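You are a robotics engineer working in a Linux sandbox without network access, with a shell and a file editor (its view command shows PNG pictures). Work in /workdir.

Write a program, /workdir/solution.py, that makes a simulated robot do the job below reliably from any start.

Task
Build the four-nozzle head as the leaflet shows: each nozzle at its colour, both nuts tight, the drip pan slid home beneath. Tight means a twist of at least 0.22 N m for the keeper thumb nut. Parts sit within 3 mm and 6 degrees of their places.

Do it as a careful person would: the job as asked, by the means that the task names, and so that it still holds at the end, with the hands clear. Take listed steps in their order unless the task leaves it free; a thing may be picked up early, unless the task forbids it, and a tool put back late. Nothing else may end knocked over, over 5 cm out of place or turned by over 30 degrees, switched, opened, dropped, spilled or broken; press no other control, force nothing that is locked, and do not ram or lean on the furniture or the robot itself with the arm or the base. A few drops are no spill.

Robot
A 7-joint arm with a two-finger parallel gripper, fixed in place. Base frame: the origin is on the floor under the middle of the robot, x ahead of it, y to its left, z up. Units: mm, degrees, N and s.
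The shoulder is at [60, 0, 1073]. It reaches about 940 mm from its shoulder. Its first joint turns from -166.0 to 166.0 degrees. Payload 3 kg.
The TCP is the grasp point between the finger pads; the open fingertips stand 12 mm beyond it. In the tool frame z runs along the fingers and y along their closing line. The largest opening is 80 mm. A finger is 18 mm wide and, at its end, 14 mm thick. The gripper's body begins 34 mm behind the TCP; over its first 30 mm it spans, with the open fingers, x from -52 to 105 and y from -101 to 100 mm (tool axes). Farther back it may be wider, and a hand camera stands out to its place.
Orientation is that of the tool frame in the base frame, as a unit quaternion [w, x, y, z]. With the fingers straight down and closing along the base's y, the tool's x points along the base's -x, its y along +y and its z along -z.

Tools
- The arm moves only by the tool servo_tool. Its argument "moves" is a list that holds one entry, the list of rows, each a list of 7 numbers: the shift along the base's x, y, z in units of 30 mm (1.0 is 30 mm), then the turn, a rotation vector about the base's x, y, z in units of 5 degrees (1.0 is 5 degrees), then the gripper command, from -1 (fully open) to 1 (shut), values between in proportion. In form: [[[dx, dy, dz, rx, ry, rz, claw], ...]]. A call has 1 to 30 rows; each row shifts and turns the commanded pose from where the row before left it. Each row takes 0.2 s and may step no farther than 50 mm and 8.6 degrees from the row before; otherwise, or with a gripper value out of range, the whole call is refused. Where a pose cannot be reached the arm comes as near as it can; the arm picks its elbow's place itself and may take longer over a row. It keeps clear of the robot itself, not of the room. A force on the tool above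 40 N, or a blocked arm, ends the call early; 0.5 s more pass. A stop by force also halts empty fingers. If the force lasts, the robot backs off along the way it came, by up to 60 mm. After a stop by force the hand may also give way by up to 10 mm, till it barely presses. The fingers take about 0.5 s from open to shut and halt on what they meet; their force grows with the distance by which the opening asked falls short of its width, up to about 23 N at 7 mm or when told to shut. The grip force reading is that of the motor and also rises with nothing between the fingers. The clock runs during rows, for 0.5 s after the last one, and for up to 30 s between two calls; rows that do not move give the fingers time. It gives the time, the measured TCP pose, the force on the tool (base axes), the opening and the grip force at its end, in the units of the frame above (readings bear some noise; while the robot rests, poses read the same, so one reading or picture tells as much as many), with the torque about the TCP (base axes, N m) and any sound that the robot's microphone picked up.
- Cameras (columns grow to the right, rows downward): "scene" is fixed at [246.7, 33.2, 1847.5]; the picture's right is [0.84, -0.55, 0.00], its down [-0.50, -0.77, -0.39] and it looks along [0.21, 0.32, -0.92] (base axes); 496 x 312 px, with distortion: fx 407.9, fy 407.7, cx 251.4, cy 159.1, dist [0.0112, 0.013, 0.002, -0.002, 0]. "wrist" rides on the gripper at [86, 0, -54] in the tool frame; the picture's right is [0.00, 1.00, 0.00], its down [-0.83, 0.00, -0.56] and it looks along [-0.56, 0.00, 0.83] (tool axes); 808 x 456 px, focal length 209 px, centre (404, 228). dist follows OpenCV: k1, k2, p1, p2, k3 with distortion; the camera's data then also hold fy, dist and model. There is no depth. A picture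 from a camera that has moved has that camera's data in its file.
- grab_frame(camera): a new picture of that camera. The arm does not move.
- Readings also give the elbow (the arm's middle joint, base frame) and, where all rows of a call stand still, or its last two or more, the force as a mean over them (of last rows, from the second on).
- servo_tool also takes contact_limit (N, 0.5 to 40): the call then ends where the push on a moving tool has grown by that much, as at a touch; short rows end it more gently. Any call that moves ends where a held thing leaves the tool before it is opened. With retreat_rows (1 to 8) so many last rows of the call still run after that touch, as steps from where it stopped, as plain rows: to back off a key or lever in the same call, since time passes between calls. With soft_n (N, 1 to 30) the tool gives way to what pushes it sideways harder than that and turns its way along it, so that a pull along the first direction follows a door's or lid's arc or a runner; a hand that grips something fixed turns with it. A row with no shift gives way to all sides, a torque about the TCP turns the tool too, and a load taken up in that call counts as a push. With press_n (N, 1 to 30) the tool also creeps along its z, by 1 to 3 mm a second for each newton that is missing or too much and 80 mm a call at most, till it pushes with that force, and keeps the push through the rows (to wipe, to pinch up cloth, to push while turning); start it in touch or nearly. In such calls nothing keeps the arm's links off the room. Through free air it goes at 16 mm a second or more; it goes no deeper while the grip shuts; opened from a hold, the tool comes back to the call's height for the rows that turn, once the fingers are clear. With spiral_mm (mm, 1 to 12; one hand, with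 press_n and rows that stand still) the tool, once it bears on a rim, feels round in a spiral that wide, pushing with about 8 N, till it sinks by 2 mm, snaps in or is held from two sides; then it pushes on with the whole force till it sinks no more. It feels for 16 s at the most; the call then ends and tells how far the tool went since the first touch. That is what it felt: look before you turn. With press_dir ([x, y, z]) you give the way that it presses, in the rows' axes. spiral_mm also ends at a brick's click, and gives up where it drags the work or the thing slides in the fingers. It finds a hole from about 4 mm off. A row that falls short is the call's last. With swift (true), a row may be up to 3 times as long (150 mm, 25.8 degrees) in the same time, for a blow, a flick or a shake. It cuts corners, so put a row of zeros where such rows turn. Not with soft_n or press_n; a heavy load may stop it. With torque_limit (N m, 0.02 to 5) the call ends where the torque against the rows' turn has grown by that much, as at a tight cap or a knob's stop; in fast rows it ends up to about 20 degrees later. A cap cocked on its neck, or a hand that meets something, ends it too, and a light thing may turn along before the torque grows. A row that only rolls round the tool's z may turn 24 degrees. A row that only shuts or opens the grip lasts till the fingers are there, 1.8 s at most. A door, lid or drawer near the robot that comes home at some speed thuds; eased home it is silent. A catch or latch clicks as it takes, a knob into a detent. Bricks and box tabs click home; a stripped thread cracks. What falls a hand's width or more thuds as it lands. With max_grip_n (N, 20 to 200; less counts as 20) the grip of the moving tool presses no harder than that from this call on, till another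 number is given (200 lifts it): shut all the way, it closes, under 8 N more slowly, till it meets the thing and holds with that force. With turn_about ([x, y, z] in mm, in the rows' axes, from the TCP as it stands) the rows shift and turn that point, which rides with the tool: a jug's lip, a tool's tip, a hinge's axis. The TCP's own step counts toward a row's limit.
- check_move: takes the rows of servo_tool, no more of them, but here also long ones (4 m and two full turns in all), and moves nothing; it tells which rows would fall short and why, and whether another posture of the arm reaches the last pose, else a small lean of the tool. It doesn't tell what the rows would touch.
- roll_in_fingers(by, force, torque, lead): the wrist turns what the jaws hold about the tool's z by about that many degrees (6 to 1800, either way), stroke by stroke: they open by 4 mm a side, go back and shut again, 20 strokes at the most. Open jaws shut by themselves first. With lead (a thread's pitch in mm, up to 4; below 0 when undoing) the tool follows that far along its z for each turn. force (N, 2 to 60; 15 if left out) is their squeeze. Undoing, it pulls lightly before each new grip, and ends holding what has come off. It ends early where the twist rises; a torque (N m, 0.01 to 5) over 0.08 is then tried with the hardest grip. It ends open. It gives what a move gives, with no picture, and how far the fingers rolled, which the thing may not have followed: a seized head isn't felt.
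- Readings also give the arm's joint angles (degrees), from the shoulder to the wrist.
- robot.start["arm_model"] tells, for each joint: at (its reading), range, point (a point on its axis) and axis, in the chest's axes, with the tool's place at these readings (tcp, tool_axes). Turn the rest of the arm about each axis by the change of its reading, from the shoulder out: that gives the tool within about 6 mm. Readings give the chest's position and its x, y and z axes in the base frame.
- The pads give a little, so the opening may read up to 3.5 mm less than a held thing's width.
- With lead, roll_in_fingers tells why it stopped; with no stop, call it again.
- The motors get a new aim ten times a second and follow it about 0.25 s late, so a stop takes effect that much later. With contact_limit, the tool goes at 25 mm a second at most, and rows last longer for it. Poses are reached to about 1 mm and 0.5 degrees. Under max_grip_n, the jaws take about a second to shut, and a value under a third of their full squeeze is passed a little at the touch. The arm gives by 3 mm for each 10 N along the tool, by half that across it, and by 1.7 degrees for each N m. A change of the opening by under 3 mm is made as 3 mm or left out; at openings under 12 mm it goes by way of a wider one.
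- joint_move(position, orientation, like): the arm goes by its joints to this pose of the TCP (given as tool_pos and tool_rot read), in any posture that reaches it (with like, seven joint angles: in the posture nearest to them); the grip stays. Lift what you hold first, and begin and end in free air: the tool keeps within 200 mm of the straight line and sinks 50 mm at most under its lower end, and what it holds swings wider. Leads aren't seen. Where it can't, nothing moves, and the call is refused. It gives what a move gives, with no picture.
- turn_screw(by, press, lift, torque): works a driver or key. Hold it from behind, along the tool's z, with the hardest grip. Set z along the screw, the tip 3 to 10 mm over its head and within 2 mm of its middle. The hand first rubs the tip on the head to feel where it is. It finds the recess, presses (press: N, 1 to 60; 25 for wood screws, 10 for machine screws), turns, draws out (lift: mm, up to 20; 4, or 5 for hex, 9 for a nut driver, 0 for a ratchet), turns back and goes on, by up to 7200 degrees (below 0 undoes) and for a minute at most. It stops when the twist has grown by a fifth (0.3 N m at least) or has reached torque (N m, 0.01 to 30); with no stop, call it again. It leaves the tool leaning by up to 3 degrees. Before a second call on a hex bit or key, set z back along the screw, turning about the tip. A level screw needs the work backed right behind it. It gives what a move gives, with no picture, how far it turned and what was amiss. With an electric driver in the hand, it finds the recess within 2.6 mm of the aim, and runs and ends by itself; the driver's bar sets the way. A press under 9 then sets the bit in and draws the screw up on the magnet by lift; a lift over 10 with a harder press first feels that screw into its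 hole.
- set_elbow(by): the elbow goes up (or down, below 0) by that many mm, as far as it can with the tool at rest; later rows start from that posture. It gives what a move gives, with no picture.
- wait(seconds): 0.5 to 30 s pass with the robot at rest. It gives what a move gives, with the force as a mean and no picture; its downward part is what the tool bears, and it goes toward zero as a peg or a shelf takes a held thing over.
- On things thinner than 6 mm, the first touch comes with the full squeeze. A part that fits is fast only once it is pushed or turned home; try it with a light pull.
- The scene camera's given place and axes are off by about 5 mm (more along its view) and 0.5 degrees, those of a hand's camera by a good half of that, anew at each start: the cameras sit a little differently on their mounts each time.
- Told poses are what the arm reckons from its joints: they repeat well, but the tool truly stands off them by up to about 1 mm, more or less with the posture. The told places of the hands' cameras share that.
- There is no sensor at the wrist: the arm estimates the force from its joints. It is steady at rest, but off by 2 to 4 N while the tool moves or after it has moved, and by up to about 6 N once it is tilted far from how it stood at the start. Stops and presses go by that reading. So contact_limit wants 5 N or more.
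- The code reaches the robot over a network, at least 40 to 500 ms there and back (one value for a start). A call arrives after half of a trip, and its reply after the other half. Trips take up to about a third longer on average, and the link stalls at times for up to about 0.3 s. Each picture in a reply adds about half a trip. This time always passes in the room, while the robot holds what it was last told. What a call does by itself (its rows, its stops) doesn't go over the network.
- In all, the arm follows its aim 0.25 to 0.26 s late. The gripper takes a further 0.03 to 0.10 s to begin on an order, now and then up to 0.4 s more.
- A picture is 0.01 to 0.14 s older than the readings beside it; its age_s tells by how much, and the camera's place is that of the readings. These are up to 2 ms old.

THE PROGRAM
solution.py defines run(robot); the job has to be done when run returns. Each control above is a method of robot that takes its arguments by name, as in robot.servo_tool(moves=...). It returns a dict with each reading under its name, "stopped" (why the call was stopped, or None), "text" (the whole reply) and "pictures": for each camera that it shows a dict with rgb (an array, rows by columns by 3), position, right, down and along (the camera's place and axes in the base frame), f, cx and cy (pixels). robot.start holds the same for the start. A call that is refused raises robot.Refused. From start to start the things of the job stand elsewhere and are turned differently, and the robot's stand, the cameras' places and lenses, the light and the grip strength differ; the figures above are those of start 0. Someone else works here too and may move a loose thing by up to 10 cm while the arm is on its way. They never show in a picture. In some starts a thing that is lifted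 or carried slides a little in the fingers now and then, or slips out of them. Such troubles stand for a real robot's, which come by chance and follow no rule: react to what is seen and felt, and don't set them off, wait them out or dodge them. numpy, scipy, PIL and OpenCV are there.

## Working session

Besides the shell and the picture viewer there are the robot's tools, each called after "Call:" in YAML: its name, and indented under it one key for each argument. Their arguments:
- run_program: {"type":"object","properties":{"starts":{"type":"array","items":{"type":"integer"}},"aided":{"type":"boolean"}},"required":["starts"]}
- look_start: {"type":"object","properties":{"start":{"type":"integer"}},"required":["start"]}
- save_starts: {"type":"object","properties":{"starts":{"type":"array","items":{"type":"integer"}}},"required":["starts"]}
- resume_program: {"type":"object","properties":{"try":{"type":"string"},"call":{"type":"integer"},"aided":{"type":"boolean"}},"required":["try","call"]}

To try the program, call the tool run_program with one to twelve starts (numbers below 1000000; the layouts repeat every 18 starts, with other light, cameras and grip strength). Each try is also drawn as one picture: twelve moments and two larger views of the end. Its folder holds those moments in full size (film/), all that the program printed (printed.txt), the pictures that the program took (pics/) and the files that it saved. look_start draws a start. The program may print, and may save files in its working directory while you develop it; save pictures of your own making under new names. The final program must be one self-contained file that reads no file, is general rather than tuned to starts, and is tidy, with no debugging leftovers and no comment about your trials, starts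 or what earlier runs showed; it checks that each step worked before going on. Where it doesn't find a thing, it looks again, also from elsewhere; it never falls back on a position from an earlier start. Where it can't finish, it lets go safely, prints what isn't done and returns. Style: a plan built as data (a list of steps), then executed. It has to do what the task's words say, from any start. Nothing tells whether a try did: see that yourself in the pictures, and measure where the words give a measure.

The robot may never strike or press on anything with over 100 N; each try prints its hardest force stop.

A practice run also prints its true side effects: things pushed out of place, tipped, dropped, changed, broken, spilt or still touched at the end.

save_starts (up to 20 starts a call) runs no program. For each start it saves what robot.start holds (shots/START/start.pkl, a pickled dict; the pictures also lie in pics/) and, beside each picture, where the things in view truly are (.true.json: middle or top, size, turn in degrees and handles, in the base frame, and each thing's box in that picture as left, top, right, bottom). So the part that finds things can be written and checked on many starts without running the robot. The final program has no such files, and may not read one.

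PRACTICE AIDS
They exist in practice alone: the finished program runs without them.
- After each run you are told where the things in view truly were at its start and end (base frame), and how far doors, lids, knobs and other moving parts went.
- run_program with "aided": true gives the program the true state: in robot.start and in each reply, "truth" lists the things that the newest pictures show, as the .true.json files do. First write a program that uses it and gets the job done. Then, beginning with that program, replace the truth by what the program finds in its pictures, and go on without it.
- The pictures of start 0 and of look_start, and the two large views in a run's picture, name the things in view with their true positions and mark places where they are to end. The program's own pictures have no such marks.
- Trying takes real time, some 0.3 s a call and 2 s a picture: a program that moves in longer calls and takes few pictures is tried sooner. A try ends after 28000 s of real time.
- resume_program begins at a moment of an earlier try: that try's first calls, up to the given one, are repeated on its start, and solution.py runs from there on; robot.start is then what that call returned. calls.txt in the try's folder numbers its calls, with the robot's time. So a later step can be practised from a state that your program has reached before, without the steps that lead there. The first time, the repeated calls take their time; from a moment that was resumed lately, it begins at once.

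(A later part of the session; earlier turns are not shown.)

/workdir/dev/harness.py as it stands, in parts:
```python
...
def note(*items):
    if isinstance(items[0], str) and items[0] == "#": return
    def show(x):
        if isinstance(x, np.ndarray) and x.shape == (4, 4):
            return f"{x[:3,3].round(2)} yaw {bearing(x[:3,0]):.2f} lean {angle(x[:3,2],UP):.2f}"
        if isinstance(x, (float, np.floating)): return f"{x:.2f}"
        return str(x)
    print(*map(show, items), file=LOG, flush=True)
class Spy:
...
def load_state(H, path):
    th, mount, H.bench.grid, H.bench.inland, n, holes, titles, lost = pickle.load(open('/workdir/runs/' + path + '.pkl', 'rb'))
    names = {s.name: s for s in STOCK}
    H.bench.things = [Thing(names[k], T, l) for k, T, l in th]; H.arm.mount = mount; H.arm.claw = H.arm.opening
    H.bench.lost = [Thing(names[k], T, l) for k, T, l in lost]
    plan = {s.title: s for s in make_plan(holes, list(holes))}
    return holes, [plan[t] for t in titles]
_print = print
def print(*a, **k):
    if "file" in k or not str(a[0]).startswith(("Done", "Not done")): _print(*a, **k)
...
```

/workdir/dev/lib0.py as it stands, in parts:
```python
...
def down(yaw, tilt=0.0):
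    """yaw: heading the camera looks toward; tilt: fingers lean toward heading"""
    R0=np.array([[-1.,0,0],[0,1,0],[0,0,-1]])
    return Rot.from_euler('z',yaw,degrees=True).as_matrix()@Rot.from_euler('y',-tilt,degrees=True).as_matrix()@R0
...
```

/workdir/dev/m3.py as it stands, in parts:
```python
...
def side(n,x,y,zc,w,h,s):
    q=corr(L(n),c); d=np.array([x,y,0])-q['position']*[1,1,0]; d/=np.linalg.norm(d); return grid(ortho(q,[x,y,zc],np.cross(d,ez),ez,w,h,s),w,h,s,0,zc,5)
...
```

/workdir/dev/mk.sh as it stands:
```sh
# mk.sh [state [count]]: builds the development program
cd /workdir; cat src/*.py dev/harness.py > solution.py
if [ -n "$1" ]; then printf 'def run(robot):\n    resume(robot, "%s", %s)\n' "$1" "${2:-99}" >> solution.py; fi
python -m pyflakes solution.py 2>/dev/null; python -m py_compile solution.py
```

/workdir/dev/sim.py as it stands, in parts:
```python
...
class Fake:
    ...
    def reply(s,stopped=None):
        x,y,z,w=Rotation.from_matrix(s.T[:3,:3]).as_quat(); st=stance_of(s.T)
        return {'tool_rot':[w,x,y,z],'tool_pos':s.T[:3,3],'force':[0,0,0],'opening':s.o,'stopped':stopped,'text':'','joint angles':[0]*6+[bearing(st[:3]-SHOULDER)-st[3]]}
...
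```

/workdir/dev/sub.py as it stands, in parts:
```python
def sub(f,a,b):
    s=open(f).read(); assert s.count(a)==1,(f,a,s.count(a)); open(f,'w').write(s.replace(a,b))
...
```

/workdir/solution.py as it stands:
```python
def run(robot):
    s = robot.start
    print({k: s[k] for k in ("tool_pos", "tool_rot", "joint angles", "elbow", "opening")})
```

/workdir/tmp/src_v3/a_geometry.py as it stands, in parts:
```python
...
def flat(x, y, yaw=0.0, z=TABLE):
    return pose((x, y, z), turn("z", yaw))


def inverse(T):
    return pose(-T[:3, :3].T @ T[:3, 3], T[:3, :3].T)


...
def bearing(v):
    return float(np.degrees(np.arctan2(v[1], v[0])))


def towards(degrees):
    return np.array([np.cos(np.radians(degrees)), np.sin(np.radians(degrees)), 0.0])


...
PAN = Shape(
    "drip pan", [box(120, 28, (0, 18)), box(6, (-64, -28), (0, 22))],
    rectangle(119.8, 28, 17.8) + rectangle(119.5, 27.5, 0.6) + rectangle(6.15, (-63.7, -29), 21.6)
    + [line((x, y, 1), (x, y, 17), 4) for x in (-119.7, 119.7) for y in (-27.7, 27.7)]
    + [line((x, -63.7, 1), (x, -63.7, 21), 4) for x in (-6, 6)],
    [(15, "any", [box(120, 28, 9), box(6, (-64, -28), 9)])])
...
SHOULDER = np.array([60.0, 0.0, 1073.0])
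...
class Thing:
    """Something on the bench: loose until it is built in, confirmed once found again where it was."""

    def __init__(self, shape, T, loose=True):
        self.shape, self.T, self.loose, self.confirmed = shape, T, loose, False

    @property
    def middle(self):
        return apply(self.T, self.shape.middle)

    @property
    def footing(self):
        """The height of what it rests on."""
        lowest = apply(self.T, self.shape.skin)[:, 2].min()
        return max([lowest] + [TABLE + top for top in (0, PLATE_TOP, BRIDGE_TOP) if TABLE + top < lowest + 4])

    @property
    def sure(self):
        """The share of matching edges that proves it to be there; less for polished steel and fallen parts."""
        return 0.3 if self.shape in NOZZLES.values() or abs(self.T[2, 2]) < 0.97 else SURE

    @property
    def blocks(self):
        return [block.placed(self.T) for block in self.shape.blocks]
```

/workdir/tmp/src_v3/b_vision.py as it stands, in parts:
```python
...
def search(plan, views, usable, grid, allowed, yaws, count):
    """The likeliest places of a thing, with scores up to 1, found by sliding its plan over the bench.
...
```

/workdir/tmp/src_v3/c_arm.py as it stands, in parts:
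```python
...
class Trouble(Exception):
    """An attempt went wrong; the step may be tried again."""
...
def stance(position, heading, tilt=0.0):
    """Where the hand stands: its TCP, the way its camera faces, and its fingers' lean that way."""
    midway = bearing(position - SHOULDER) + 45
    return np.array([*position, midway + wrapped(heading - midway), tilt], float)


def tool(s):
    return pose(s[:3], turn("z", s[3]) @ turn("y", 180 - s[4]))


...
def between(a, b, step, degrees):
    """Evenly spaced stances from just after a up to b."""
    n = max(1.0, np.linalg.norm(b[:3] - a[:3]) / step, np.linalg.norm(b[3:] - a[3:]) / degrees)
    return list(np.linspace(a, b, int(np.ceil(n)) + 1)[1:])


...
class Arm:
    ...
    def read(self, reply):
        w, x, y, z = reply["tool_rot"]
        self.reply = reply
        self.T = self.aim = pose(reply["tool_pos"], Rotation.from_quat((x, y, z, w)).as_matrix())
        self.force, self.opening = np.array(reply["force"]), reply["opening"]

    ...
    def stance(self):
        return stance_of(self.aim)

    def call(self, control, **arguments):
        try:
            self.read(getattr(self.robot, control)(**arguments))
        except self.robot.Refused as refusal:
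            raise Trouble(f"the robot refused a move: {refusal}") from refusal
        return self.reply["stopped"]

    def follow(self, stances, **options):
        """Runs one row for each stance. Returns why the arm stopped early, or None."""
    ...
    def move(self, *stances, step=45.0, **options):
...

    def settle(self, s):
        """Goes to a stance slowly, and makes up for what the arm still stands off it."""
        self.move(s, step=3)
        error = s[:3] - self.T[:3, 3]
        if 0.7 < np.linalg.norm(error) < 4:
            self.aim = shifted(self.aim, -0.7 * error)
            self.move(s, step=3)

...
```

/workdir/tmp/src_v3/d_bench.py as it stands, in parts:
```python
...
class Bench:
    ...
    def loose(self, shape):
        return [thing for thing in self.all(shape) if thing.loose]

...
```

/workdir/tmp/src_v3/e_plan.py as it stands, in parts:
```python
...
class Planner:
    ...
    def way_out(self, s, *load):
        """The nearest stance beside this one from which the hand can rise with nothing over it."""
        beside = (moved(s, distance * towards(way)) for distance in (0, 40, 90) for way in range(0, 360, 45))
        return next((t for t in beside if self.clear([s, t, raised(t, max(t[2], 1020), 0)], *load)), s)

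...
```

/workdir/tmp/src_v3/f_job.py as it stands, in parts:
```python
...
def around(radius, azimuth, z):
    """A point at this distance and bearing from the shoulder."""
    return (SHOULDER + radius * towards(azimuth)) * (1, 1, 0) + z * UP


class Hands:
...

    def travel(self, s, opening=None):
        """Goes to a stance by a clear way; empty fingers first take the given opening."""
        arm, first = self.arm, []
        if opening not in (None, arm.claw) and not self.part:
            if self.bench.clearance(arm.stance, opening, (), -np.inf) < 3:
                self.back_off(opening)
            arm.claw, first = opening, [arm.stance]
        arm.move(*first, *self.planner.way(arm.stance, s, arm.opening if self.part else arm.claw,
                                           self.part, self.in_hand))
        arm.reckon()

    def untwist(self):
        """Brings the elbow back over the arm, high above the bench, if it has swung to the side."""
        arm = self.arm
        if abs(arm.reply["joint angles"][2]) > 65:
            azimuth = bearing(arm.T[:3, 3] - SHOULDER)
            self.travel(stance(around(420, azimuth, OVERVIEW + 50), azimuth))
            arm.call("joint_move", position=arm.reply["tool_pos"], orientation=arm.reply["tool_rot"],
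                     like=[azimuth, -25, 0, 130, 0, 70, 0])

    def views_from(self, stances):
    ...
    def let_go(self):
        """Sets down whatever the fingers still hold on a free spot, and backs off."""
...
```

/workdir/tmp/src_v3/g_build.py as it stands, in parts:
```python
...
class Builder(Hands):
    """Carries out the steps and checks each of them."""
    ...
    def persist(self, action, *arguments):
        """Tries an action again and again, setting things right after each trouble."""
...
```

View /workdir/tmp/m.png

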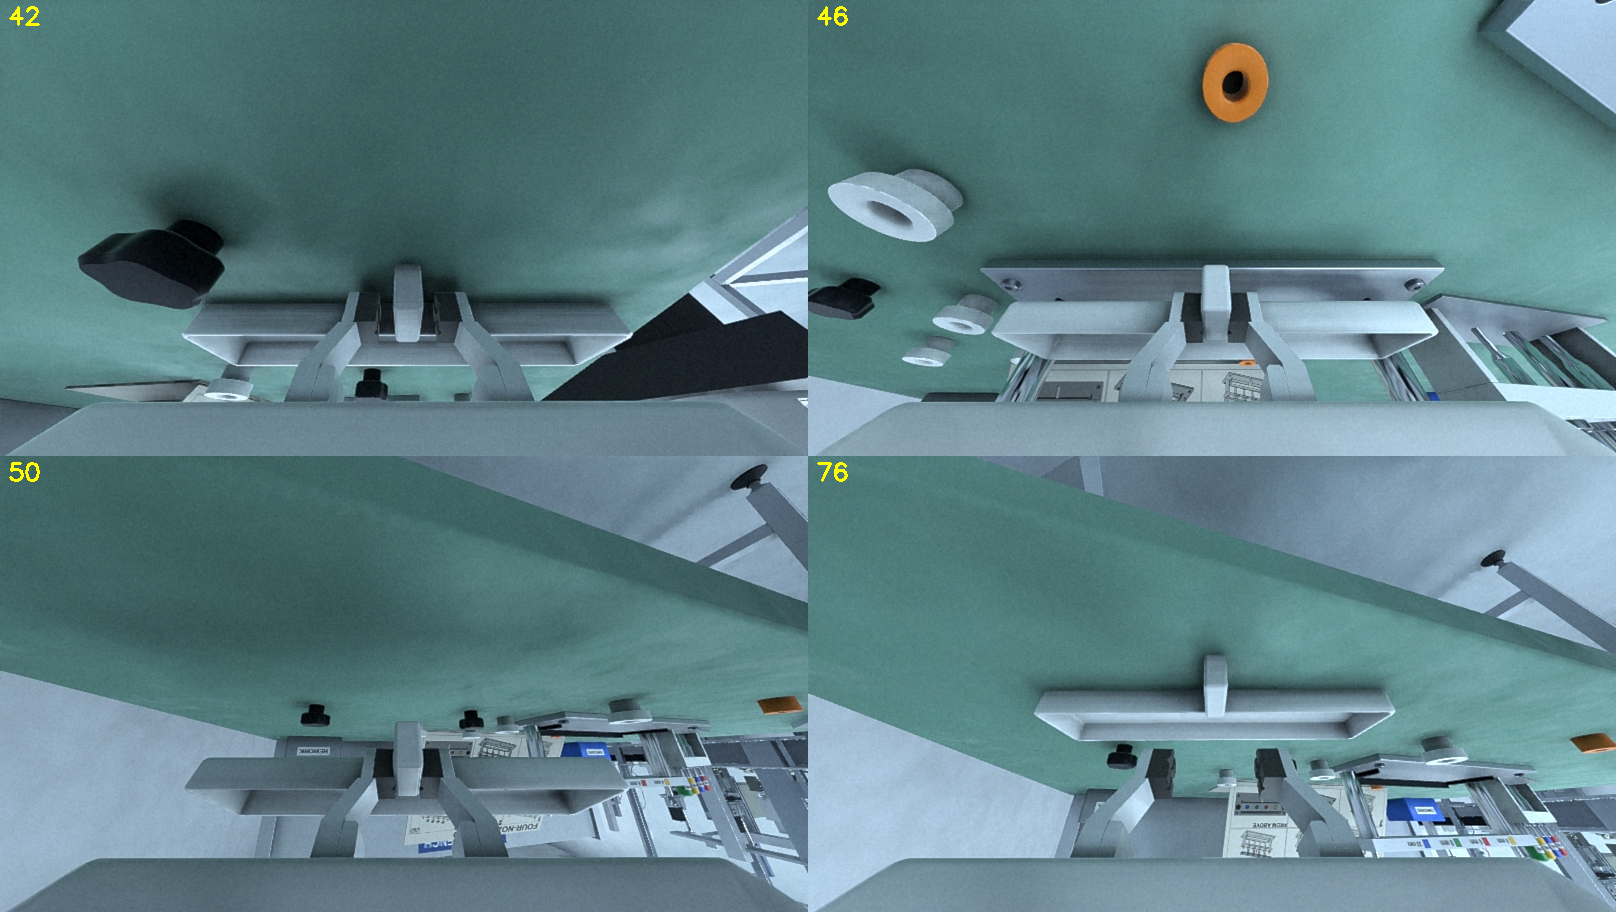

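```bash
cd /workdir && python - <<'E'
import glob,re,collections
import numpy as np
for f in sorted(glob.glob('runs/*/log.txt')):
    J=[]
    for l in open(f):
        m=re.search(r'#(\d+) .* j \[([^\]]*)\]',l)
        if m: J.append([int(m[1]),*map(int,m[2].split())])
    if not J: continue
    J=np.array(J)
    if J.shape[1]!=6: continue
    if abs(J[:,3]).max()>60 or J[:,4].min()<8:
        i=abs(J[:,3]).argmax(); k=J[:,4].argmin()
        print(f[5:-8], len(J),'max j5',J[i],'min j6',J[k], 'n(j6<5)',(J[:,4]<5).sum())
print(len(glob.glob('runs/*/log.txt')))
E
```

```text
015_start1 53 max j5 [  52    2  158   65    8 -116] min j6 [ 40  28 156  25 -29 -26] n(j6<5) 13
018_start1 243 max j5 [292 -30  94  36  43 -20] min j6 [ 43  -8 157  -9  -6  23] n(j6<5) 27
020_start0 254 max j5 [302 -36  81  36  67  58] min j6 [318 -22 129  33   0 -17] n(j6<5) 4
020_start15 521 max j5 [614 -17 147  44  10 -33] min j6 [ 24   1 162   4   0 -47] n(j6<5) 4
020_start2 245 max j5 [101 -32 104  39  40 -23] min j6 [ 33  -1 154  10  -5  -2] n(j6<5) 20
020_start3 223 max j5 [203  13 132 -38  26  82] min j6 [ 33  -5 154 -16  -5  20] n(j6<5) 21
020_start6 309 max j5 [ 332    6  102   63   21 -104] min j6 [371  39 108 -10   6 -58] n(j6<5) 0
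020_start7 213 max j5 [246 -42 135  63  28 -44] min j6 [ 33  -9 139  37   4 -26] n(j6<5) 2
021_start11 225 max j5 [254 -40 141  60  24 -42] min j6 [ 34  -4 164  10 -11  10] n(j6<5) 21
021_start12 241 max j5 [ 32 -12 145  90  29  29] min j6 [ 53  -2 154  12  -5  -3] n(j6<5) 23
021_start13 233 max j5 [  66    0  117   34   27 -106] min j6 [ 24  12 152  33  -2 -60] n(j6<5) 12
021_start15 226 max j5 [  40  -14  153   93    9 -123] min j6 [ 50  20 153  73 -12 -52] n(j6<5) 18
021_start4 283 max j5 [  32   29  115 -144  -29   56] min j6 [  64   25  116 -136  -31   49] n(j6<5) 30
021_start5 236 max j5 [ 58  14 145 -79   4  70] min j6 [ 57  14 146 -78   4  69] n(j6<5) 3
021_start7 515 max j5 [227 -25 145  50  15 -36] min j6 [ 51 -14 137  39   7 -23] n(j6<5) 0
021_start8 229 max j5 [242 -32 118  44  31 -29] min j6 [ 26   1 148  19  -2 -19] n(j6<5) 5
021_start9 96 max j5 [ 24   0 139  30   6 -51] min j6 [ 24   0 139  30   6 -51] n(j6<5) 0
022_start0 273 max j5 [300 -44  52  46  68 -15] min j6 [220 -22 129  29   3 -14] n(j6<5) 5
022_start14 218 max j5 [239 -30  50  31  65 -10] min j6 [ 40  -3 156   0  -5   7] n(j6<5) 23
022_start16 241 max j5 [212 -24 114  32  31 -21] min j6 [ 33  -5 153   3  -4  12] n(j6<5) 20
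022_start17 263 max j5 [244  36 112 -51  52 -19] min j6 [309   0 109   4   3  -4] n(j6<5) 5
022_start4 212 max j5 [  39   -6  151 -104   -3   98] min j6 [ 35  -8 152 -94  -4  88] n(j6<5) 30
022_start7 259 max j5 [237 -41 112  52  40 -32] min j6 [ 50 -14 137  43   6 -27] n(j6<5) 0
022_start8 262 max j5 [259 -26 118  35  29   7] min j6 [ 24   1 148  19  -2 -19] n(j6<5) 6
022_start9 229 max j5 [ 57 -34 132  47  26 -33] min j6 [ 24   0 138  29   6 -51] n(j6<5) 0
023_start1001 234 max j5 [ 32 -29 158 -58 -11  67] min j6 [ 34 -30 158 -57 -12  67] n(j6<5) 18
023_start1002 247 max j5 [  83    2  131   46   17 -102] min j6 [ 55  -2 156   5  -5   3] n(j6<5) 18
023_start1003 246 max j5 [ 34   1 147  64   2 -84] min j6 [ 34   1 147  64   2 -84] n(j6<5) 10
023_start1004 280 max j5 [143  52  95 -47  62 -79] min j6 [ 38  -6 154 -33  -4  33] n(j6<5) 18
023_start1005 231 max j5 [  41   11  153   88    0 -122] min j6 [ 55  17 158  60 -10 -40] n(j6<5) 23
023_start1006 223 max j5 [ 91 -16 162  68   5 -51] min j6 [ 38  16 160  34  -1 -58] n(j6<5) 21
023_start1007 260 max j5 [241  47 111 -62  58 -14] min j6 [306   2 109  -6   3   5] n(j6<5) 4
023_start1008 284 max j5 [280 -47  80  44  71  54] min j6 [210 -18 130  18   2  -6] n(j6<5) 4
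023_start1009 225 max j5 [250 -32  91  37  45 -20] min j6 [ 33  -7 156  -2  -6  18] n(j6<5) 26
023_start1010 246 max j5 [254 -43 109  54  42 -34] min j6 [ 34  19 157  35  -6 -66] n(j6<5) 22
023_start1011 221 max j5 [226  14 149 -37  10 -11] min j6 [ 34  -4 154 -12  -5  16] n(j6<5) 22
024_start0 270 max j5 [381 -40  99  55  37 -33] min j6 [ 60  -6 136  14   6  -5] n(j6<5) 0
024_start11 202 max j5 [271 -51 127  65  39 -42] min j6 [ 34  -2 163  14 -10   7] n(j6<5) 20
024_start3 200 max j5 [288 -28 110  36  35 -23] min j6 [ 33  -4 153 -19  -4  21] n(j6<5) 22
024_start5 211 max j5 [ 39   2 150 -61   0  56] min j6 [ 39   2 150 -61   0  56] n(j6<5) 10
024_start7 284 max j5 [ 383  -88   86 -105   83   55] min j6 [ 69 -18 138  46   9 -29] n(j6<5) 0
027_start1 285 max j5 [280 -90 105 -62  84 -71] min j6 [ 33  -9 156 -10  -6  24] n(j6<5) 19
027_start2 392 max j5 [204 -38 104  75  19 -33] min j6 [ 56  12 155  43  -8 -35] n(j6<5) 25
027_start4 394 max j5 [ 32 -36 153 -84 -14  83] min j6 [ 34 -38 154 -80 -16  80] n(j6<5) 36
027_start6 437 max j5 [ 378  -16  130   84   24 -124] min j6 [189   5  90  56   3 -68] n(j6<5) 4
028_start10 424 max j5 [215  20  78 -75 104 -42] min j6 [ 560   -1  102  -19  -16 -167] n(j6<5) 14
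028_start12 403 max j5 [ 413  -26  140   88   21 -122] min j6 [245   1 126  13  -8 -11] n(j6<5) 25
028_start13 364 max j5 [ 24 -20 145  78  11 -93] min j6 [ 32 -20 140  52   7 -28] n(j6<5) 0
028_start14 322 max j5 [ 88 -67 153 -46  45 -73] min j6 [ 31   0 153  28  -4 -16] n(j6<5) 20
028_start8 440 max j5 [ 255  -17  141   97   22 -136] min j6 [ 24   0 147  32  -1 -28] n(j6<5) 9
028_start9 374 max j5 [ 159  -11  114   91   29 -126] min j6 [ 24  -8 137  46   9 -63] n(j6<5) 0
029_start1012 247 max j5 [  24  -12  150   79    9 -116] min j6 [ 39  34 156  75 -17 -55] n(j6<5) 18
029_start1013 224 max j5 [246 -27 119  36  30 -24] min j6 [ 33  -2 154  -2  -4   8] n(j6<5) 13
029_start1014 341 max j5 [367 -13  80  61  70  45] min j6 [314  -4 108  20   4 -15] n(j6<5) 5
029_start1015 256 max j5 [140  -2  94 -36  28  85] min j6 [ 54   0 141 -12   4  16] n(j6<5) 1
029_start1016 266 max j5 [257 -23 111  31  32  10] min j6 [ 24   1 148  10  -2 -11] n(j6<5) 6
029_start1017 240 max j5 [228 -26  75  30  51 -14] min j6 [ 24   3 139  19   6 -43] n(j6<5) 0
029_start1019 224 max j5 [  24  -12  147   75    8 -102] min j6 [ 38  19 158  67 -12 -38] n(j6<5) 14
029_start1020 243 max j5 [ 51  16 146 -74   6  65] min j6 [231  -1 163 -10  -2   7] n(j6<5) 4
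029_start1021 248 max j5 [ 24   4 148  62   1 -83] min j6 [ 24   4 148  62   1 -83] n(j6<5) 11
029_start1022 254 max j5 [285 -36 125  48  30 -33] min j6 [ 33  -1 154  11  -5  -2] n(j6<5) 17
029_start1023 240 max j5 [  41   20  153   89   -3 -124] min j6 [ 48  14 156  59 -10 -38] n(j6<5) 22
030_start15 420 max j5 [ 55 -58 145  98  36 -65] min j6 [ 72  -7 162  -4 -10  14] n(j6<5) 41
030_start16 370 max j5 [163 -50 139 117  25 -90] min j6 [312   5 145 -26 -15  -2] n(j6<5) 25
030_start17 407 max j5 [333  62 106 -53  62 -75] min j6 [190 -27 131 -39  -7  73] n(j6<5) 11
030_start18 494 max j5 [ 629   -9  109   92   31 -127] min j6 [598  19  98  51   5 -86] n(j6<5) 0
030_start21 440 max j5 [101 -21 159  63   7 -48] min j6 [ 55   1 153  41  -4 -26] n(j6<5) 16
030_start23 298 max j5 [ 356  -21  122   86   40 -135] min j6 [ 52 -19 155 -32 -14  35] n(j6<5) 17
030_start25 449 max j5 [159 -27  64  56  99  28] min j6 [ 65  -8 140  19   5  -8] n(j6<5) 0
030_start29 321 max j5 [  49 -131  119  -61   42 -126] min j6 [ 35  16 158  59 -12 -30] n(j6<5) 19
031_start17 114 max j5 [149  47 122 -97  46 119] min j6 [ 23 -14 116 -46  25 118] n(j6<5) 0
032_start29 42 max j5 [  9  12 139 -98  48 -20] min j6 [ 19   8 142 -85  34 -35] n(j6<5) 0
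033_start9 43 max j5 [ 49  -3  57 -52 115 -52] min j6 [ 43   3 126  24  -8 -21] n(j6<5) 6
038_start3000 259 max j5 [ 128   17  152   63   19 -134] min j6 [ 53  -4 152 -50  -3  46] n(j6<5) 15
038_start3001 232 max j5 [  65   -6  117   40   29 -110] min j6 [ 24  13 152  35  -3 -61] n(j6<5) 12
038_start3002 239 max j5 [264 -33  49  35  66 -11] min j6 [ 32  -2 154   4  -4   3] n(j6<5) 20
038_start3003 269 max j5 [  43   18  153   88   -2 -122] min j6 [ 52  15 157  57 -10 -37] n(j6<5) 24
038_start3004 242 max j5 [  24  -20  147   72   15 -122] min j6 [ 33 -14 146  62   2 -35] n(j6<5) 6
038_start3005 264 max j5 [243  30 112 -47  48 -22] min j6 [307  -1 112   5   1  -4] n(j6<5) 6
038_start3006 288 max j5 [  98   43   71  -41   73 -162] min j6 [245   1 129 -31   3  34] n(j6<5) 5
038_start3007 227 max j5 [  24  -13  149   74   11 -115] min j6 [ 37  -7 151  60  -1 -32] n(j6<5) 19
038_start3008 248 max j5 [ 35  16 152  67  -3 -94] min j6 [ 35  16 152  67  -3 -94] n(j6<5) 17
038_start3009 226 max j5 [208 -21 158  72   8 -54] min j6 [ 34  -3 150  50  -2 -34] n(j6<5) 13
038_start3010 225 max j5 [  24  -13  149   79   10 -115] min j6 [ 34  35 156  71 -18 -53] n(j6<5) 19
038_start3011 228 max j5 [ 31  -2 152 -40  -2  39] min j6 [ 38  -4 153 -40  -3  39] n(j6<5) 12
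039_start3012 263 max j5 [267 -11 102  65   4 -53] min j6 [268 -11 102  65   3 -53] n(j6<5) 5
039_start3014 453 max j5 [561  46  87 -42  65 -84] min j6 [ 26   1 148 -19  -2  11] n(j6<5) 5
039_start3017 272 max j5 [ 39  -3 152  93  -4 -59] min j6 [ 38  -3 152  92  -4 -58] n(j6<5) 15
039_start3018 250 max j5 [ 54   2 150 -65   0  58] min j6 [225   2 163  19  -2 -13] n(j6<5) 5
039_start3019 227 max j5 [ 24   8 149  55   0 -77] min j6 [ 24   8 149  55   0 -77] n(j6<5) 10
039_start3020 247 max j5 [276 -30  46  32  64 -10] min j6 [ 49  -2 154   0  -5   7] n(j6<5) 25
039_start3021 234 max j5 [ 64 -41 125  53  33 -21] min j6 [ 50  15 158  49 -11 -30] n(j6<5) 23
039_start3022 233 max j5 [  24  -11  148   66   12 -118] min j6 [ 38 -10 150  55   0 -28] n(j6<5) 7
039_start3023 262 max j5 [ 31 -37 114  48  36  26] min j6 [305  -1 112   5   2  -4] n(j6<5) 6
043_start3024 287 max j5 [  95   36   75  -41   53 -131] min j6 [213   4 128 -38   4  39] n(j6<5) 5
043_start3025 226 max j5 [  24  -13  148   74   11 -115] min j6 [ 32  -8 149  60  -1 -32] n(j6<5) 18
043_start3026 263 max j5 [  24  -13  147   74   10 -105] min j6 [ 39  -7 150  60   0 -41] n(j6<5) 9
043_start3027 291 max j5 [ 241 -131  138  -77   34  -66] min j6 [ 32   1 152  42  -4 -28] n(j6<5) 14
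043_start3028 301 max j5 [ 34   0 148 110  -4 -86] min j6 [ 38  36 157  74 -17 -55] n(j6<5) 27
043_start3029 354 max j5 [ 72 -12 144 -86  -6  81] min j6 [102 -30 146 -72 -15  72] n(j6<5) 26
043_start3030 262 max j5 [ 202   36   70  -34   62 -137] min j6 [304   1 112   6 -10  -6] n(j6<5) 8
043_start3031 293 max j5 [ 40 -28 128  61  24 -92] min j6 [ 51 -26 135  55  13 -35] n(j6<5) 0
043_start3032 284 max j5 [244  10 119 -29  40 -30] min j6 [ 24   1 148   2  -2  -5] n(j6<5) 5
043_start3035 255 max j5 [ 39  -3 151  96  -4 -62] min j6 [ 39  -3 151  96  -4 -62] n(j6<5) 15
045_start3029 522 max j5 [  7  32 171 -54  25 119] min j6 [ 18   1 163  12  -1  51] n(j6<5) 4
046_start3029 91 max j5 [  7  32 171 -54  25 119] min j6 [ 18   1 163   9  -1  53] n(j6<5) 4
047_start3029 71 max j5 [ 67 -29 107 -59  34 -51] min j6 [ 93   3 155  17 -12  -7] n(j6<5) 13
048_start3029 71 max j5 [ 58 -16 103 -69  37 -45] min j6 [ 75  -2 154  -2  -4   8] n(j6<5) 17
049_start3029 69 max j5 [ 27  10 109 -83  18 104] min j6 [ 80   0 150 -59  -1  54] n(j6<5) 13
051_start4008 262 max j5 [ 66   9 147 -72   2  64] min j6 [248  -2 163 -14  -1  10] n(j6<5) 9
134
```

```bash
cd /workdir && ls dev; cat dev/simall.sh; cat dev/dropall.sh; wc -l dev/*.py; cat dev/plansim.py 2>/dev/null | head -120
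```

```text
dropall.sh
drops.py
e1.py
e10.py
e11.py
e12.py
e13.py
e14.py
e2.py
e20.py
e21.py
e22.py
e23.py
e24.py
e25.py
e26.py
e27.py
e28.py
e3.py
e4.py
e5.py
e6.py
e7.py
e8.py
e9.py
ef.py
fallall.sh
fallen.py
final.py
forces.py
harness.py
inject.py
inject2.py
lg.sh
lib0.py
lint.py
m1.py
m2.py
m3.py
mk.sh
mklost.sh
nuts.py
panclose.py
panfalse.py
panre.py
panrelief.py
pansim.py
picsof.py
res.sh
sim.py
simall.sh
slips.sh
sub.py
t1.py
t2.py
vt.py
wedged.py
# simall.sh from count nudge
cd /workdir; h=$(($2/2)); export OMP_NUM_THREADS=1 OPENBLAS_NUM_THREADS=1
timeout 560 python dev/sim.py $1 $(($1+h)) $3 > tmp/s0.txt 2>&1 &
timeout 560 python dev/sim.py $(($1+h)) $(($1+$2)) $3 > tmp/s1.txt 2>&1; wait
cat tmp/s0.txt tmp/s1.txt | grep -v "ok picks [0-9]* troubles 0" | cut -c1-170; echo clean: $(cat tmp/s0.txt tmp/s1.txt | grep -c "ok picks [0-9]* troubles 0"); cat tmp/s0.txt tmp/s1.txt | awk '{if($NF>m)m=$NF; t+=$NF} END{print "cpu max",m,"mean",t/NR}'
cd /workdir; h=$(($2/2)); export OMP_NUM_THREADS=1 OPENBLAS_NUM_THREADS=1
timeout 560 python dev/drops.py $1 $(($1+h)) > tmp/s0.txt 2>&1 &
timeout 560 python dev/drops.py $(($1+h)) $(($1+$2)) > tmp/s1.txt 2>&1; wait
cat tmp/s0.txt tmp/s1.txt | grep -v " ok |" | sed "s/lies where the fingers can't take it/nograsp/; s/array//; s/np.float64//; s/  */ /g" | cut -c1-150; echo ok: $(cat tmp/s0.txt tmp/s1.txt | grep -c " ok |") by pinch: $(cat tmp/s0.txt tmp/s1.txt | grep " ok |" | grep -c pinch); cat tmp/s0.txt tmp/s1.txt | awk '{if($NF>m)m=$NF; t+=$NF} END{print "n",NR,"cpu max",m,"mean",t/NR}'
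   52 dev/drops.py
   17 dev/e1.py
   30 dev/e10.py
   35 dev/e11.py
   31 dev/e12.py
   16 dev/e13.py
    6 dev/e14.py
   33 dev/e2.py
   13 dev/e20.py
    7 dev/e21.py
   16 dev/e22.py
   30 dev/e23.py
   21 dev/e24.py
   24 dev/e25.py
    9 dev/e26.py
   13 dev/e27.py
   11 dev/e28.py
   27 dev/e3.py
   38 dev/e4.py
   23 dev/e5.py
   30 dev/e6.py
   13 dev/e7.py
   15 dev/e8.py
   23 dev/e9.py
   55 dev/ef.py
   41 dev/fallen.py
    5 dev/final.py
   11 dev/forces.py
   73 dev/harness.py
   48 dev/inject.py
   51 dev/inject2.py
   52 dev/lib0.py
   21 dev/lint.py
   25 dev/m1.py
   45 dev/m2.py
   31 dev/m3.py
   17 dev/nuts.py
   17 dev/panclose.py
   17 dev/panfalse.py
   19 dev/panre.py
   40 dev/panrelief.py
   15 dev/pansim.py
   10 dev/picsof.py
   96 dev/sim.py
    3 dev/sub.py
   59 dev/t1.py
   15 dev/t2.py
   19 dev/vt.py
   34 dev/wedged.py
 1352 total
```

```bash
cd /workdir && cat dev/sub.py && python - <<'E'
exec(open('dev/sub.py').read())
sub(C, '''    def call(self, control, **arguments):''', '''    @property
    def flipped(self):
        """Whether the wrist has rolled over, which leaves it little room to bend."""
        return abs(self.reply["joint angles"][4]) > 125

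    def call(self, control, **arguments):''')
sub(C, '''    def settle(self, s):''', '''    def climb(self, height):
        """Goes straight up to a height, leaning outward so that the wrist stays nearly straight."""
        for _ in range(10):
            if self.T[2, 3] > height:
                return
            roll, bend = self.reply["joint angles"][4:6]
            lean = np.clip((bend * np.cos(np.radians(roll)) - 5) / 6, -4, 4)
            spin = lean * towards(bearing(self.T[:3, 3] - SHOULDER) - 90)
            self.call("servo_tool", moves=[[[0, 0, 20 / 30, *(spin / 5).tolist(), 1 - self.claw / 40]] * 3])
        raise Trouble("the arm can't get up from the bench")

    def repose(self, s):
        """In free air: goes by the joints to a stance that faces outward, with the elbow up and the wrist down."""
        x, y, z, w = Rotation.from_matrix(tool(s)[:3, :3]).as_quat().tolist()
        self.call("joint_move", position=s[:3].tolist(), orientation=[w, x, y, z],
                  like=[float(s[3]), -25, 0, 130, 0, 70, 0])

    def settle(self, s):''')
sub(F, '''        arm, first = self.arm, []
        if opening not in''', '''        arm, first = self.arm, []
        if arm.flipped:
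            self.untwist()
        if opening not in''')
sub(F, '''        arm.move(*first, *self.planner.way(arm.stance, s, arm.opening if self.part else arm.claw,
                                           self.part, self.in_hand))
''', '''        arm.move(*first, *self.planner.way(arm.stance, s, *self.load))
''')
sub(F, '''    def travel(self, s, opening=None):''', '''    @property
    def load(self):
        """The fingers' opening, what they hold, and its pose in the hand."""
        return self.arm.opening if self.part else self.arm.claw, self.part, self.in_hand

    def travel(self, s, opening=None):''')
sub(F, '''        """Brings the elbow back over the arm, high above the bench, if it has swung to the side."""
        arm = self.arm
        if abs(arm.reply["joint angles"][2]) > 65:
            azimuth = bearing(arm.T[:3, 3] - SHOULDER)
            self.travel(stance(around(420, azimuth, OVERVIEW + 50), azimuth))
            arm.call("joint_move", position=arm.reply["tool_pos"], orientation=arm.reply["tool_rot"],
                     like=[azimuth, -25, 0, 130, 0, 70, 0])
''', '''        """Takes the arm back to its usual posture, high above the bench, if wrist or elbow has swung round."""
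        arm = self.arm
        azimuth = bearing(arm.T[:3, 3] - SHOULDER)
        high = stance(around(420, azimuth, OVERVIEW + 50), azimuth)
        if arm.flipped:
            arm.follow(between(arm.stance, self.planner.way_out(arm.stance, *self.load), 18, 5))
            arm.climb(OVERVIEW + 20)
            arm.repose(high)
        elif abs(arm.reply["joint angles"][2]) > 65:
            self.travel(high)
            arm.repose(high)
''')
E
cat >> dev/harness.py <<'E'
def resume_flip(robot, path, at, held):
    H = Builder(Spy(robot)); holes, steps = load_state(H, path); step = steps[0]
    part = H.bench.loose(PAN)[0]; part.T = flat(*at)
    note("STEP", step.title)
    if held:
        H.arm.claw = 0.0; H.part, H.in_hand = part, inverse(H.arm.T) @ part.T
        H.let_go()
    global ATTEMPTS; ATTEMPTS = 4
    H.persist(H.carry_out, step); _print("Done:", step.title)
E
grep -n "def flat" -A4 src/a_geometry.py; ls runs/051_start4008/state* | head -3; sed -n 1,60p dev/sim.py
```

```text
def sub(f,a,b):
    s=open(f).read(); assert s.count(a)==1,(f,a,s.count(a)); open(f,'w').write(s.replace(a,b))
A,B,C,D,E,F,G=[f'/workdir/src/{n}.py' for n in 'a_geometry b_vision c_arm d_bench e_plan f_job g_build'.split()]
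33:def flat(x, y, yaw=0.0, z=TABLE):
34-    return pose((x, y, z), turn("z", yaw))
35-
36-
37-def inverse(T):
runs/051_start4008/state020.pkl
runs/051_start4008/state077.pkl
runs/051_start4008/state095.pkl
# offline planner test: perfect sensing, kinematics only
import sys,time,glob,pickle,types
exec(open('/workdir/dev/t1.py').read())
LOG=[]
def note(*a): LOG.append(' '.join(desc(x) if isinstance(x,np.ndarray) and x.shape==(4,4) else str(x) for x in a))
def checkpoint(*a): pass
OBS=[]
for d in sorted(glob.glob('/workdir/runs/02[01]_*')):
    b,m=state(d.split('/')[-1]); iF=inverse(b.all(FRAME)[0].T)
    OBS.append([(t.shape,iF@t.T) for t in b.things])
def layout(seed):
    rng=np.random.default_rng(abs(seed))
    if seed<0: return state(sorted(glob.glob('/workdir/runs/02[01]_*'))[-seed-1].split('/')[-1])[0],rng
    while True:
        az=rng.uniform(-40,60); F=flat(*around(rng.uniform(445,670),az,0)[:2],az-90+rng.uniform(-15,10))
        b=Bench(); b.things=[Thing(FRAME,F,False)]
        b.grid=grid_about(F[:3,3],780); l=apply(inverse(F),b.grid); front=rng.uniform(235,290)
        b.inland=np.minimum(np.minimum(600-abs(l[...,0]),l[...,1]+front),560-l[...,1]).astype(np.float32)
        def put(shape,pool,jit,yaw,gap,rmax):
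            for _ in range(60):
                c=[T for o in OBS for s,T in o if s in pool]; T=c[rng.integers(len(c))]
                T=F@flat(*(T[:2,3]+rng.uniform(-jit,jit,2)),bearing(T[:3,0])+rng.uniform(-yaw,yaw),0)
                T[2,3]=TABLE
                if b.gap(shape,T)>gap and b.from_edge(apply(T,shape.skin)).min()>5 and 275<apart(apply(T,shape.middle),SHOULDER)<rmax-(70 if rmax<900 and abs((inverse(F)@T)[0,3])<230 else 0) and (shape is LEAFLET or b.gap(shape,T,b.others(*b.all(LEAFLET)))>29):
                    b.things.append(Thing(shape,T,shape is not LEAFLET)); return True
        if not (put(LEAFLET,[LEAFLET],15,5,29,2000) and put(CADDY,[CADDY],35,12,15,825) and put(PAN,[PAN],35,10,12,860) and put(KEEPER,[KEEPER],35,10,22,880)): continue
        C=b.all(CADDY)[0].T
        for n,x in zip(NOZZLES.values(),rng.permutation(SLOTS)): b.things.append(Thing(n,C@pose((x,0,CADDY_TOP))))
        if all(put(s,[BUSH,SPACER,NUT],35,180,18,875) for s in [BUSH]*4+[SPACER]*2+[NUT]*2): return b,rng
class Fake:
    Refused=KeyError
    def __init__(s): s.T=tool(stance(np.array([126,373,1100.]),0)); s.o=80.; s.rows=0; s.start=s.reply(); s.H=None
    def reply(s,stopped=None):
        x,y,z,w=Rotation.from_matrix(s.T[:3,:3]).as_quat(); st=stance_of(s.T)
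        return {'tool_rot':[w,x,y,z],'tool_pos':s.T[:3,3],'force':[0,0,0],'opening':s.o,'stopped':stopped,'text':'','joint angles':[0]*6+[bearing(st[:3]-SHOULDER)-st[3]]}
    def servo_tool(s,moves,**k):
        for r in moves[0]:
            s.T=pose(s.T[:3,3]+30*np.array(r[:3]),Rotation.from_rotvec(5*np.array(r[3:6]),degrees=True).as_matrix()@s.T[:3,:3]); s.rows+=1
            s.o=max((1-r[6])*40,s.width)
        return s.reply()
    width=0
    def roll_in_fingers(s,**k): s.T=shifted(s.T,-8*UP); s.o=51; s.width=0; return s.reply('torque asked for')
def fit(shape,T,*a,**k): return Fit(T,1.0,100)
class Sim(Builder):
    def __init__(s,b,rng,nudge):
        super().__init__(Fake()); s.bench=b; s.planner=Planner(b); s.rng=rng; s.nudge=nudge; s.shifts=0; s.picks=0
        s.arm.look=lambda: types.SimpleNamespace(tool=s.arm.T)
        s.arm.advance=lambda t,way: (s.arm.move(t),0.0)[1]
        b.strike_off=lambda *a: False
    def restock(s):
        for t in s.bench.lost:
            if isinstance(t.shape,Turned):
                lean=min(t.shape.leans(),key=lambda l:abs(l-angle(t.T[:3,2],UP))); spot=apply(t.T,(0,0,t.shape.spot[0]))
                if t.T[2,3]<TABLE+40: t.T=flat(*spot[:2],bearing(t.T[:3,2]))@t.shape.resting(lean)
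            s.bench.things.append(t)
        s.bench.lost=[]
    def pick(s,part,grasp,exactly=True,slack=16):
        if s.rng.random()<s.nudge and part.shape is not CADDY and part.T[2,3]<TABLE+30:
            for _ in range(30):
                T=shifted(part.T,s.rng.uniform(30,100)*towards(s.rng.uniform(0,360)))
```

```bash
cd /workdir && bash dev/mk.sh && printf 'def run(robot):\n    resume_flip(robot, "051_start4008/state020", (572, -19, -30), False)\n' >> solution.py
```

```text
(no output)
```

Call:
resume_program:
  try: "050_start4008"
  call: 59

```text
start 4008: the program ran to its end; ended at 197 s after 42 calls; force stops 0; side effects: none; picture: runs/055_start4008/film.png
truly, at the start (base frame, mm): drip pan middle [554.0, 25.0, 751.0], turned 131.0 degrees; guide bush middle [682.0, 217.0, 752.0], turned 122.0 degrees; yellow trial nozzle middle [221.0, 609.0, 812.0], turned -58.0 degrees; guide bush middle [406.0, 193.0, 752.0], turned -107.0 degrees; red trial nozzle middle [168.0, 694.0, 812.0], turned -58.0 degrees; guide bush middle [604.0, 303.0, 752.0], turned -132.0 degrees; green trial nozzle middle [247.0, 567.0, 812.0], turned -58.0 degrees; guide bush middle [533.0, 233.0, 752.0], turned 80.0 degrees; blue trial nozzle middle [194.0, 652.0, 812.0], turned -58.0 degrees; keeper bar middle [105.0, 457.0, 745.0], turned 115.0 degrees; orange spacer middle [447.0, 512.0, 748.0], turned 43.0 degrees; orange spacer middle [261.0, 269.0, 748.0], turned -27.0 degrees; keeper thumb nut middle [569.0, 159.0, 752.0], turned -139.0 degrees; keeper thumb nut middle [722.0, 30.0, 752.0], turned 7.0 degrees
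truly, at the end (base frame, mm): drip pan middle [383.0, 385.0, 761.0], turned -45.0 degrees; guide bush middle [682.0, 217.0, 752.0], turned 122.0 degrees; yellow trial nozzle middle [221.0, 609.0, 812.0], turned -58.0 degrees; guide bush middle [406.0, 193.0, 752.0], turned -107.0 degrees; red trial nozzle middle [168.0, 694.0, 812.0], turned -58.0 degrees; guide bush middle [604.0, 303.0, 752.0], turned -132.0 degrees; green trial nozzle middle [247.0, 567.0, 812.0], turned -58.0 degrees; guide bush middle [533.0, 233.0, 752.0], turned 80.0 degrees; blue trial nozzle middle [194.0, 652.0, 812.0], turned -58.0 degrees; keeper bar middle [105.0, 457.0, 745.0], turned 115.0 degrees; orange spacer middle [447.0, 512.0, 748.0], turned 43.0 degrees; orange spacer middle [261.0, 269.0, 748.0], turned -27.0 degrees; keeper thumb nut middle [569.0, 159.0, 752.0], turned -139.0 degrees; keeper thumb nut middle [722.0, 30.0, 752.0], turned 7.0 degrees; nozzle caddy middle [207.0, 630.0, 780.0], turned -58.0 degrees; leaflet middle [633.0, 516.0, 873.0], turned -45.0 degrees
Trouble: the drip pan is not where it was
Done: slide the drip pan home
```

```bash
cd /workdir && d=$(ls -d runs/*_start4008 | tail -1); echo $d; cut -c1-200 $d/log.txt | head -60
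```

```text
runs/055_start4008
STEP slide the drip pan home
  #1 1r  t 119.60 [555.0, -39.6, 802.8] F [-0.4, -1.7, 1.2] o 41.60 0.00 j [   8  104 -164  -33   93]
  #2 3r  t 121.00 [556.3, -39.5, 864.5] F [1.1, -2.4, 1.5] o 41.60 0.00 j [   8  116 -149  -26   76]
  #3 3r  t 122.50 [556.6, -40.1, 924.7] F [0.5, -1.5, 0.7] o 41.60 0.20 j [  16  124 -141  -23   65]
  #4 3r  t 124.00 [557.3, -40.8, 984.3] F [-0.4, -1.9, 1.4] o 41.60 0.10 j [  20  128 -131  -24   56]
  #5 3r  t 125.40 [557.1, -39.6, 1044.7] F [1.4, -2.9, 0.3] o 41.60 0.10 j [  20  130 -124  -28   50]
  #6 3r  t 126.90 [556.9, -40.1, 1104.6] F [1.1, -1.5, 1.3] o 41.60 0.10 j [  19  128 -122  -32   50]
  #7 3r  t 128.30 [557.4, -40.6, 1164.3] F [-0.5, -3.1, 1.7] o 41.60 0.00 j [   3  126 -124  -33   53]
  #8 joint_move {'position': [478.66696565170935, -33.436086373713266, 1150.0], 'orientation': [6.118373446829288e-17, 0.03983648645057632, 0.9992062121240405, -2.43928128104876e-18], 'like': [-4.5661
carry drip pan True 18.15 [550.78 -55.75 757.14  60.     8.  ] 44.95
  #9 19r  t 137.00 [550.5, -55.3, 799.2] F [-1.0, -0.8, 1.5] o 41.60 0.00 j [ -6 138  30  19 -93]
  #10 picture wrist
refit drip pan [572.43 -18.57 740.  ] yaw -31.12 lean 0.00 0.18 154 by [ 0.43  0.43 -0.  ]
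TROUBLE the drip pan is not where it was
  #11 1r  t 138.90 [550.4, -55.0, 799.3] F [-0.9, -1.0, 1.2] o 51.70 0.00 j [ -6 138  30  19 -93]
  #12 1r  t 139.90 [550.4, -55.0, 799.3] F [-1.0, -1.0, 1.3] o 51.70 0.00 j [ -6 138  30  19 -93]
  #13 3r  t 141.40 [550.2, -54.5, 824.7] F [-0.3, -1.4, 0.3] o 51.70 0.00 j [ -8 139  27  22 -90]
  #14 24r  t 147.20 [558.2, -4.5, 930.1] F [-1.3, -2.0, -0.2] o 79.60 0.10 j [-14 136  14  42  66]
  #15 picture wrist
  #16 14r  t 151.50 [534.1, -39.7, 930.5] F [0.1, -0.5, 0.2] o 79.60 0.00 j [-11 135  -2  49 -14]
  #17 picture wrist
  #18 14r  t 155.70 [568.9, -63.8, 930.3] F [-1.4, -1.0, 0.6] o 79.60 0.00 j [ -8 136 -11  37 -98]
  #19 picture wrist
found drip pan 1.00 0.82 [641.87 -41.21 739.69] yaw -30.59 lean 0.00
found drip pan 0.78 0.55 [620.02 -28.32 739.77] yaw 149.41 lean 0.00
found drip pan 0.75 0.58 [665.49 -55.22 739.76] yaw 149.39 lean 0.00
found drip pan 0.63 0.48 [596.16 -14.24 739.81] yaw -30.59 lean 0.00
carry drip pan True 18.14 [620.27 -77.74 756.83  59.41   8.  ] 44.95
  #20 11r  t 163.60 [620.6, -77.6, 800.0] F [0.4, -2.4, 0.9] o 41.60 0.00 j [ -7 124  25  26 -88]
  #21 picture wrist
refit drip pan [642.64 -40.63 739.26] yaw -30.81 lean 0.00 0.86 154 by [ 0.78  0.57 -0.43]
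  #22 3r  t 165.70 [620.7, -77.0, 764.4] F [-0.6, -1.5, 0.1] o 27.50 0.00 j [ -4 122  26  22 -90]
  #23 3r  t 167.10 [620.8, -76.8, 756.9] F [0.2, -0.4, 1.4] o 27.50 0.00 j [ -4 122  27  21 -90]
  #24 picture wrist
refit drip pan [642.61 -40.78 739.55] yaw -30.94 lean 0.00 0.67 289 by [-0.04 -0.15  0.29]
  #25 1r  t 168.90 [620.7, -76.8, 756.9] F [0.0, -1.1, 1.4] o 11.70 29.90 j [ -4 122  27  21 -90]
gripped 11.70 [-38.6   -0.71  23.  ] [-0.3  -0.69 -0.11]
  #26 2r  t 170.40 [620.7, -76.7, 792.5] F [0.3, -2.7, 0.3] o 11.70 29.20 j [ -6 124  24  25 -88]
  #27 14r  t 174.80 [327.7, 327.3, 795.2] F [-2.2, -2.9, -0.4] o 11.70 29.90 j [ -7 154  19   2  -8]
  #28 picture wrist
hold [-39.7    0.36  22.74] [-38.61   0.    23.  ] 0.58 0.60 0.60 131 slide 1.16
near [ 0.15 -1.16  0.73] 0.90 72
  #29 4r  t 178.10 [324.9, 326.0, 786.4] F [0.7, -1.5, 0.5] o 11.70 29.90 j [ -5 155  20  -1  -9]
  #30 3r {'contact_limit': 12} t 179.60 [325.4, 325.9, 768.5] F [-1.0, -1.6, 0.4] o 11.70 30.10 j [ -1 154  20  -4  -9]
  #31 1r  t 180.70 [324.8, 326.3, 767.0] F [-0.6, -1.8, 0.6] o 11.70 30.40 j [ -1 154  20  -4  -9]
advance 0.50 0.48 0.20
  #32 1r  t 181.80 [324.8, 326.3, 766.9] F [-0.4, -1.2, 3.4] o 11.70 30.10 j [  0 154  20  -4  -9]
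advance 2.00 1.88 3.00
short -0.12 [-0.42  0.43 -0.12]
  #33 1r  t 182.80 [324.9, 326.0, 767.4] F [-0.3, -2.6, 0.0] o 11.70 30.50 j [ -1 154  20  -4  -9]
  #34 6r {'contact_limit': 15} t 184.90 [346.0, 347.5, 768.0] F [-1.2, -1.5, 0.6] o 11.70 30.30 j [ -4 148  24   0 -12]
  #35 1r  t 186.20 [346.1, 347.5, 767.7] F [-1.1, -1.4, 1.4] o 23.80 0.00 j [ -4 148  24   0 -12]
  #36 4r  t 187.80 [317.9, 318.6, 768.4] F [-1.4, -1.9, 0.7] o 23.80 0.00 j [  0 155  25  -4 -13]
  #37 1r  t 189.10 [317.9, 318.8, 768.4] F [-1.8, -1.6, 0.6] o 0.00 23.10 j [  0 155  25  -4 -13]
  #38 5r {'contact_limit': 12} t 191.40 [343.2, 344.5, 768.5] F [0.0, -1.4, -0.4] o 0.00 23.40 j [ -4 149  23   0 -12]
  #39 2r  t 192.70 [343.6, 344.9, 767.7] F [-4.9, -6.2, 0.4] o 0.00 24.00 j [ -5 148  23   1 -12]
advance 0.50 2.24 6.86
pan 30 30.16 1.74
  #40 6r  t 194.70 [329.2, 330.1, 813.5] F [0.3, -2.0, 1.5] o 0.00 23.80 j [-14 155  19   5  -8]
  #41 1r  t 196.20 [329.3, 330.2, 813.3] F [0.4, -2.0, 1.5] o 59.90 0.00 j [-14 155  19   5  -8]
```

```bash
cd /workdir && bash dev/mk.sh && printf 'def run(robot):\n    resume_flip(robot, "051_start4008/state020", (572, -18, -30, 802), True)\n' >> solution.py
```

```text
(no output)
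```

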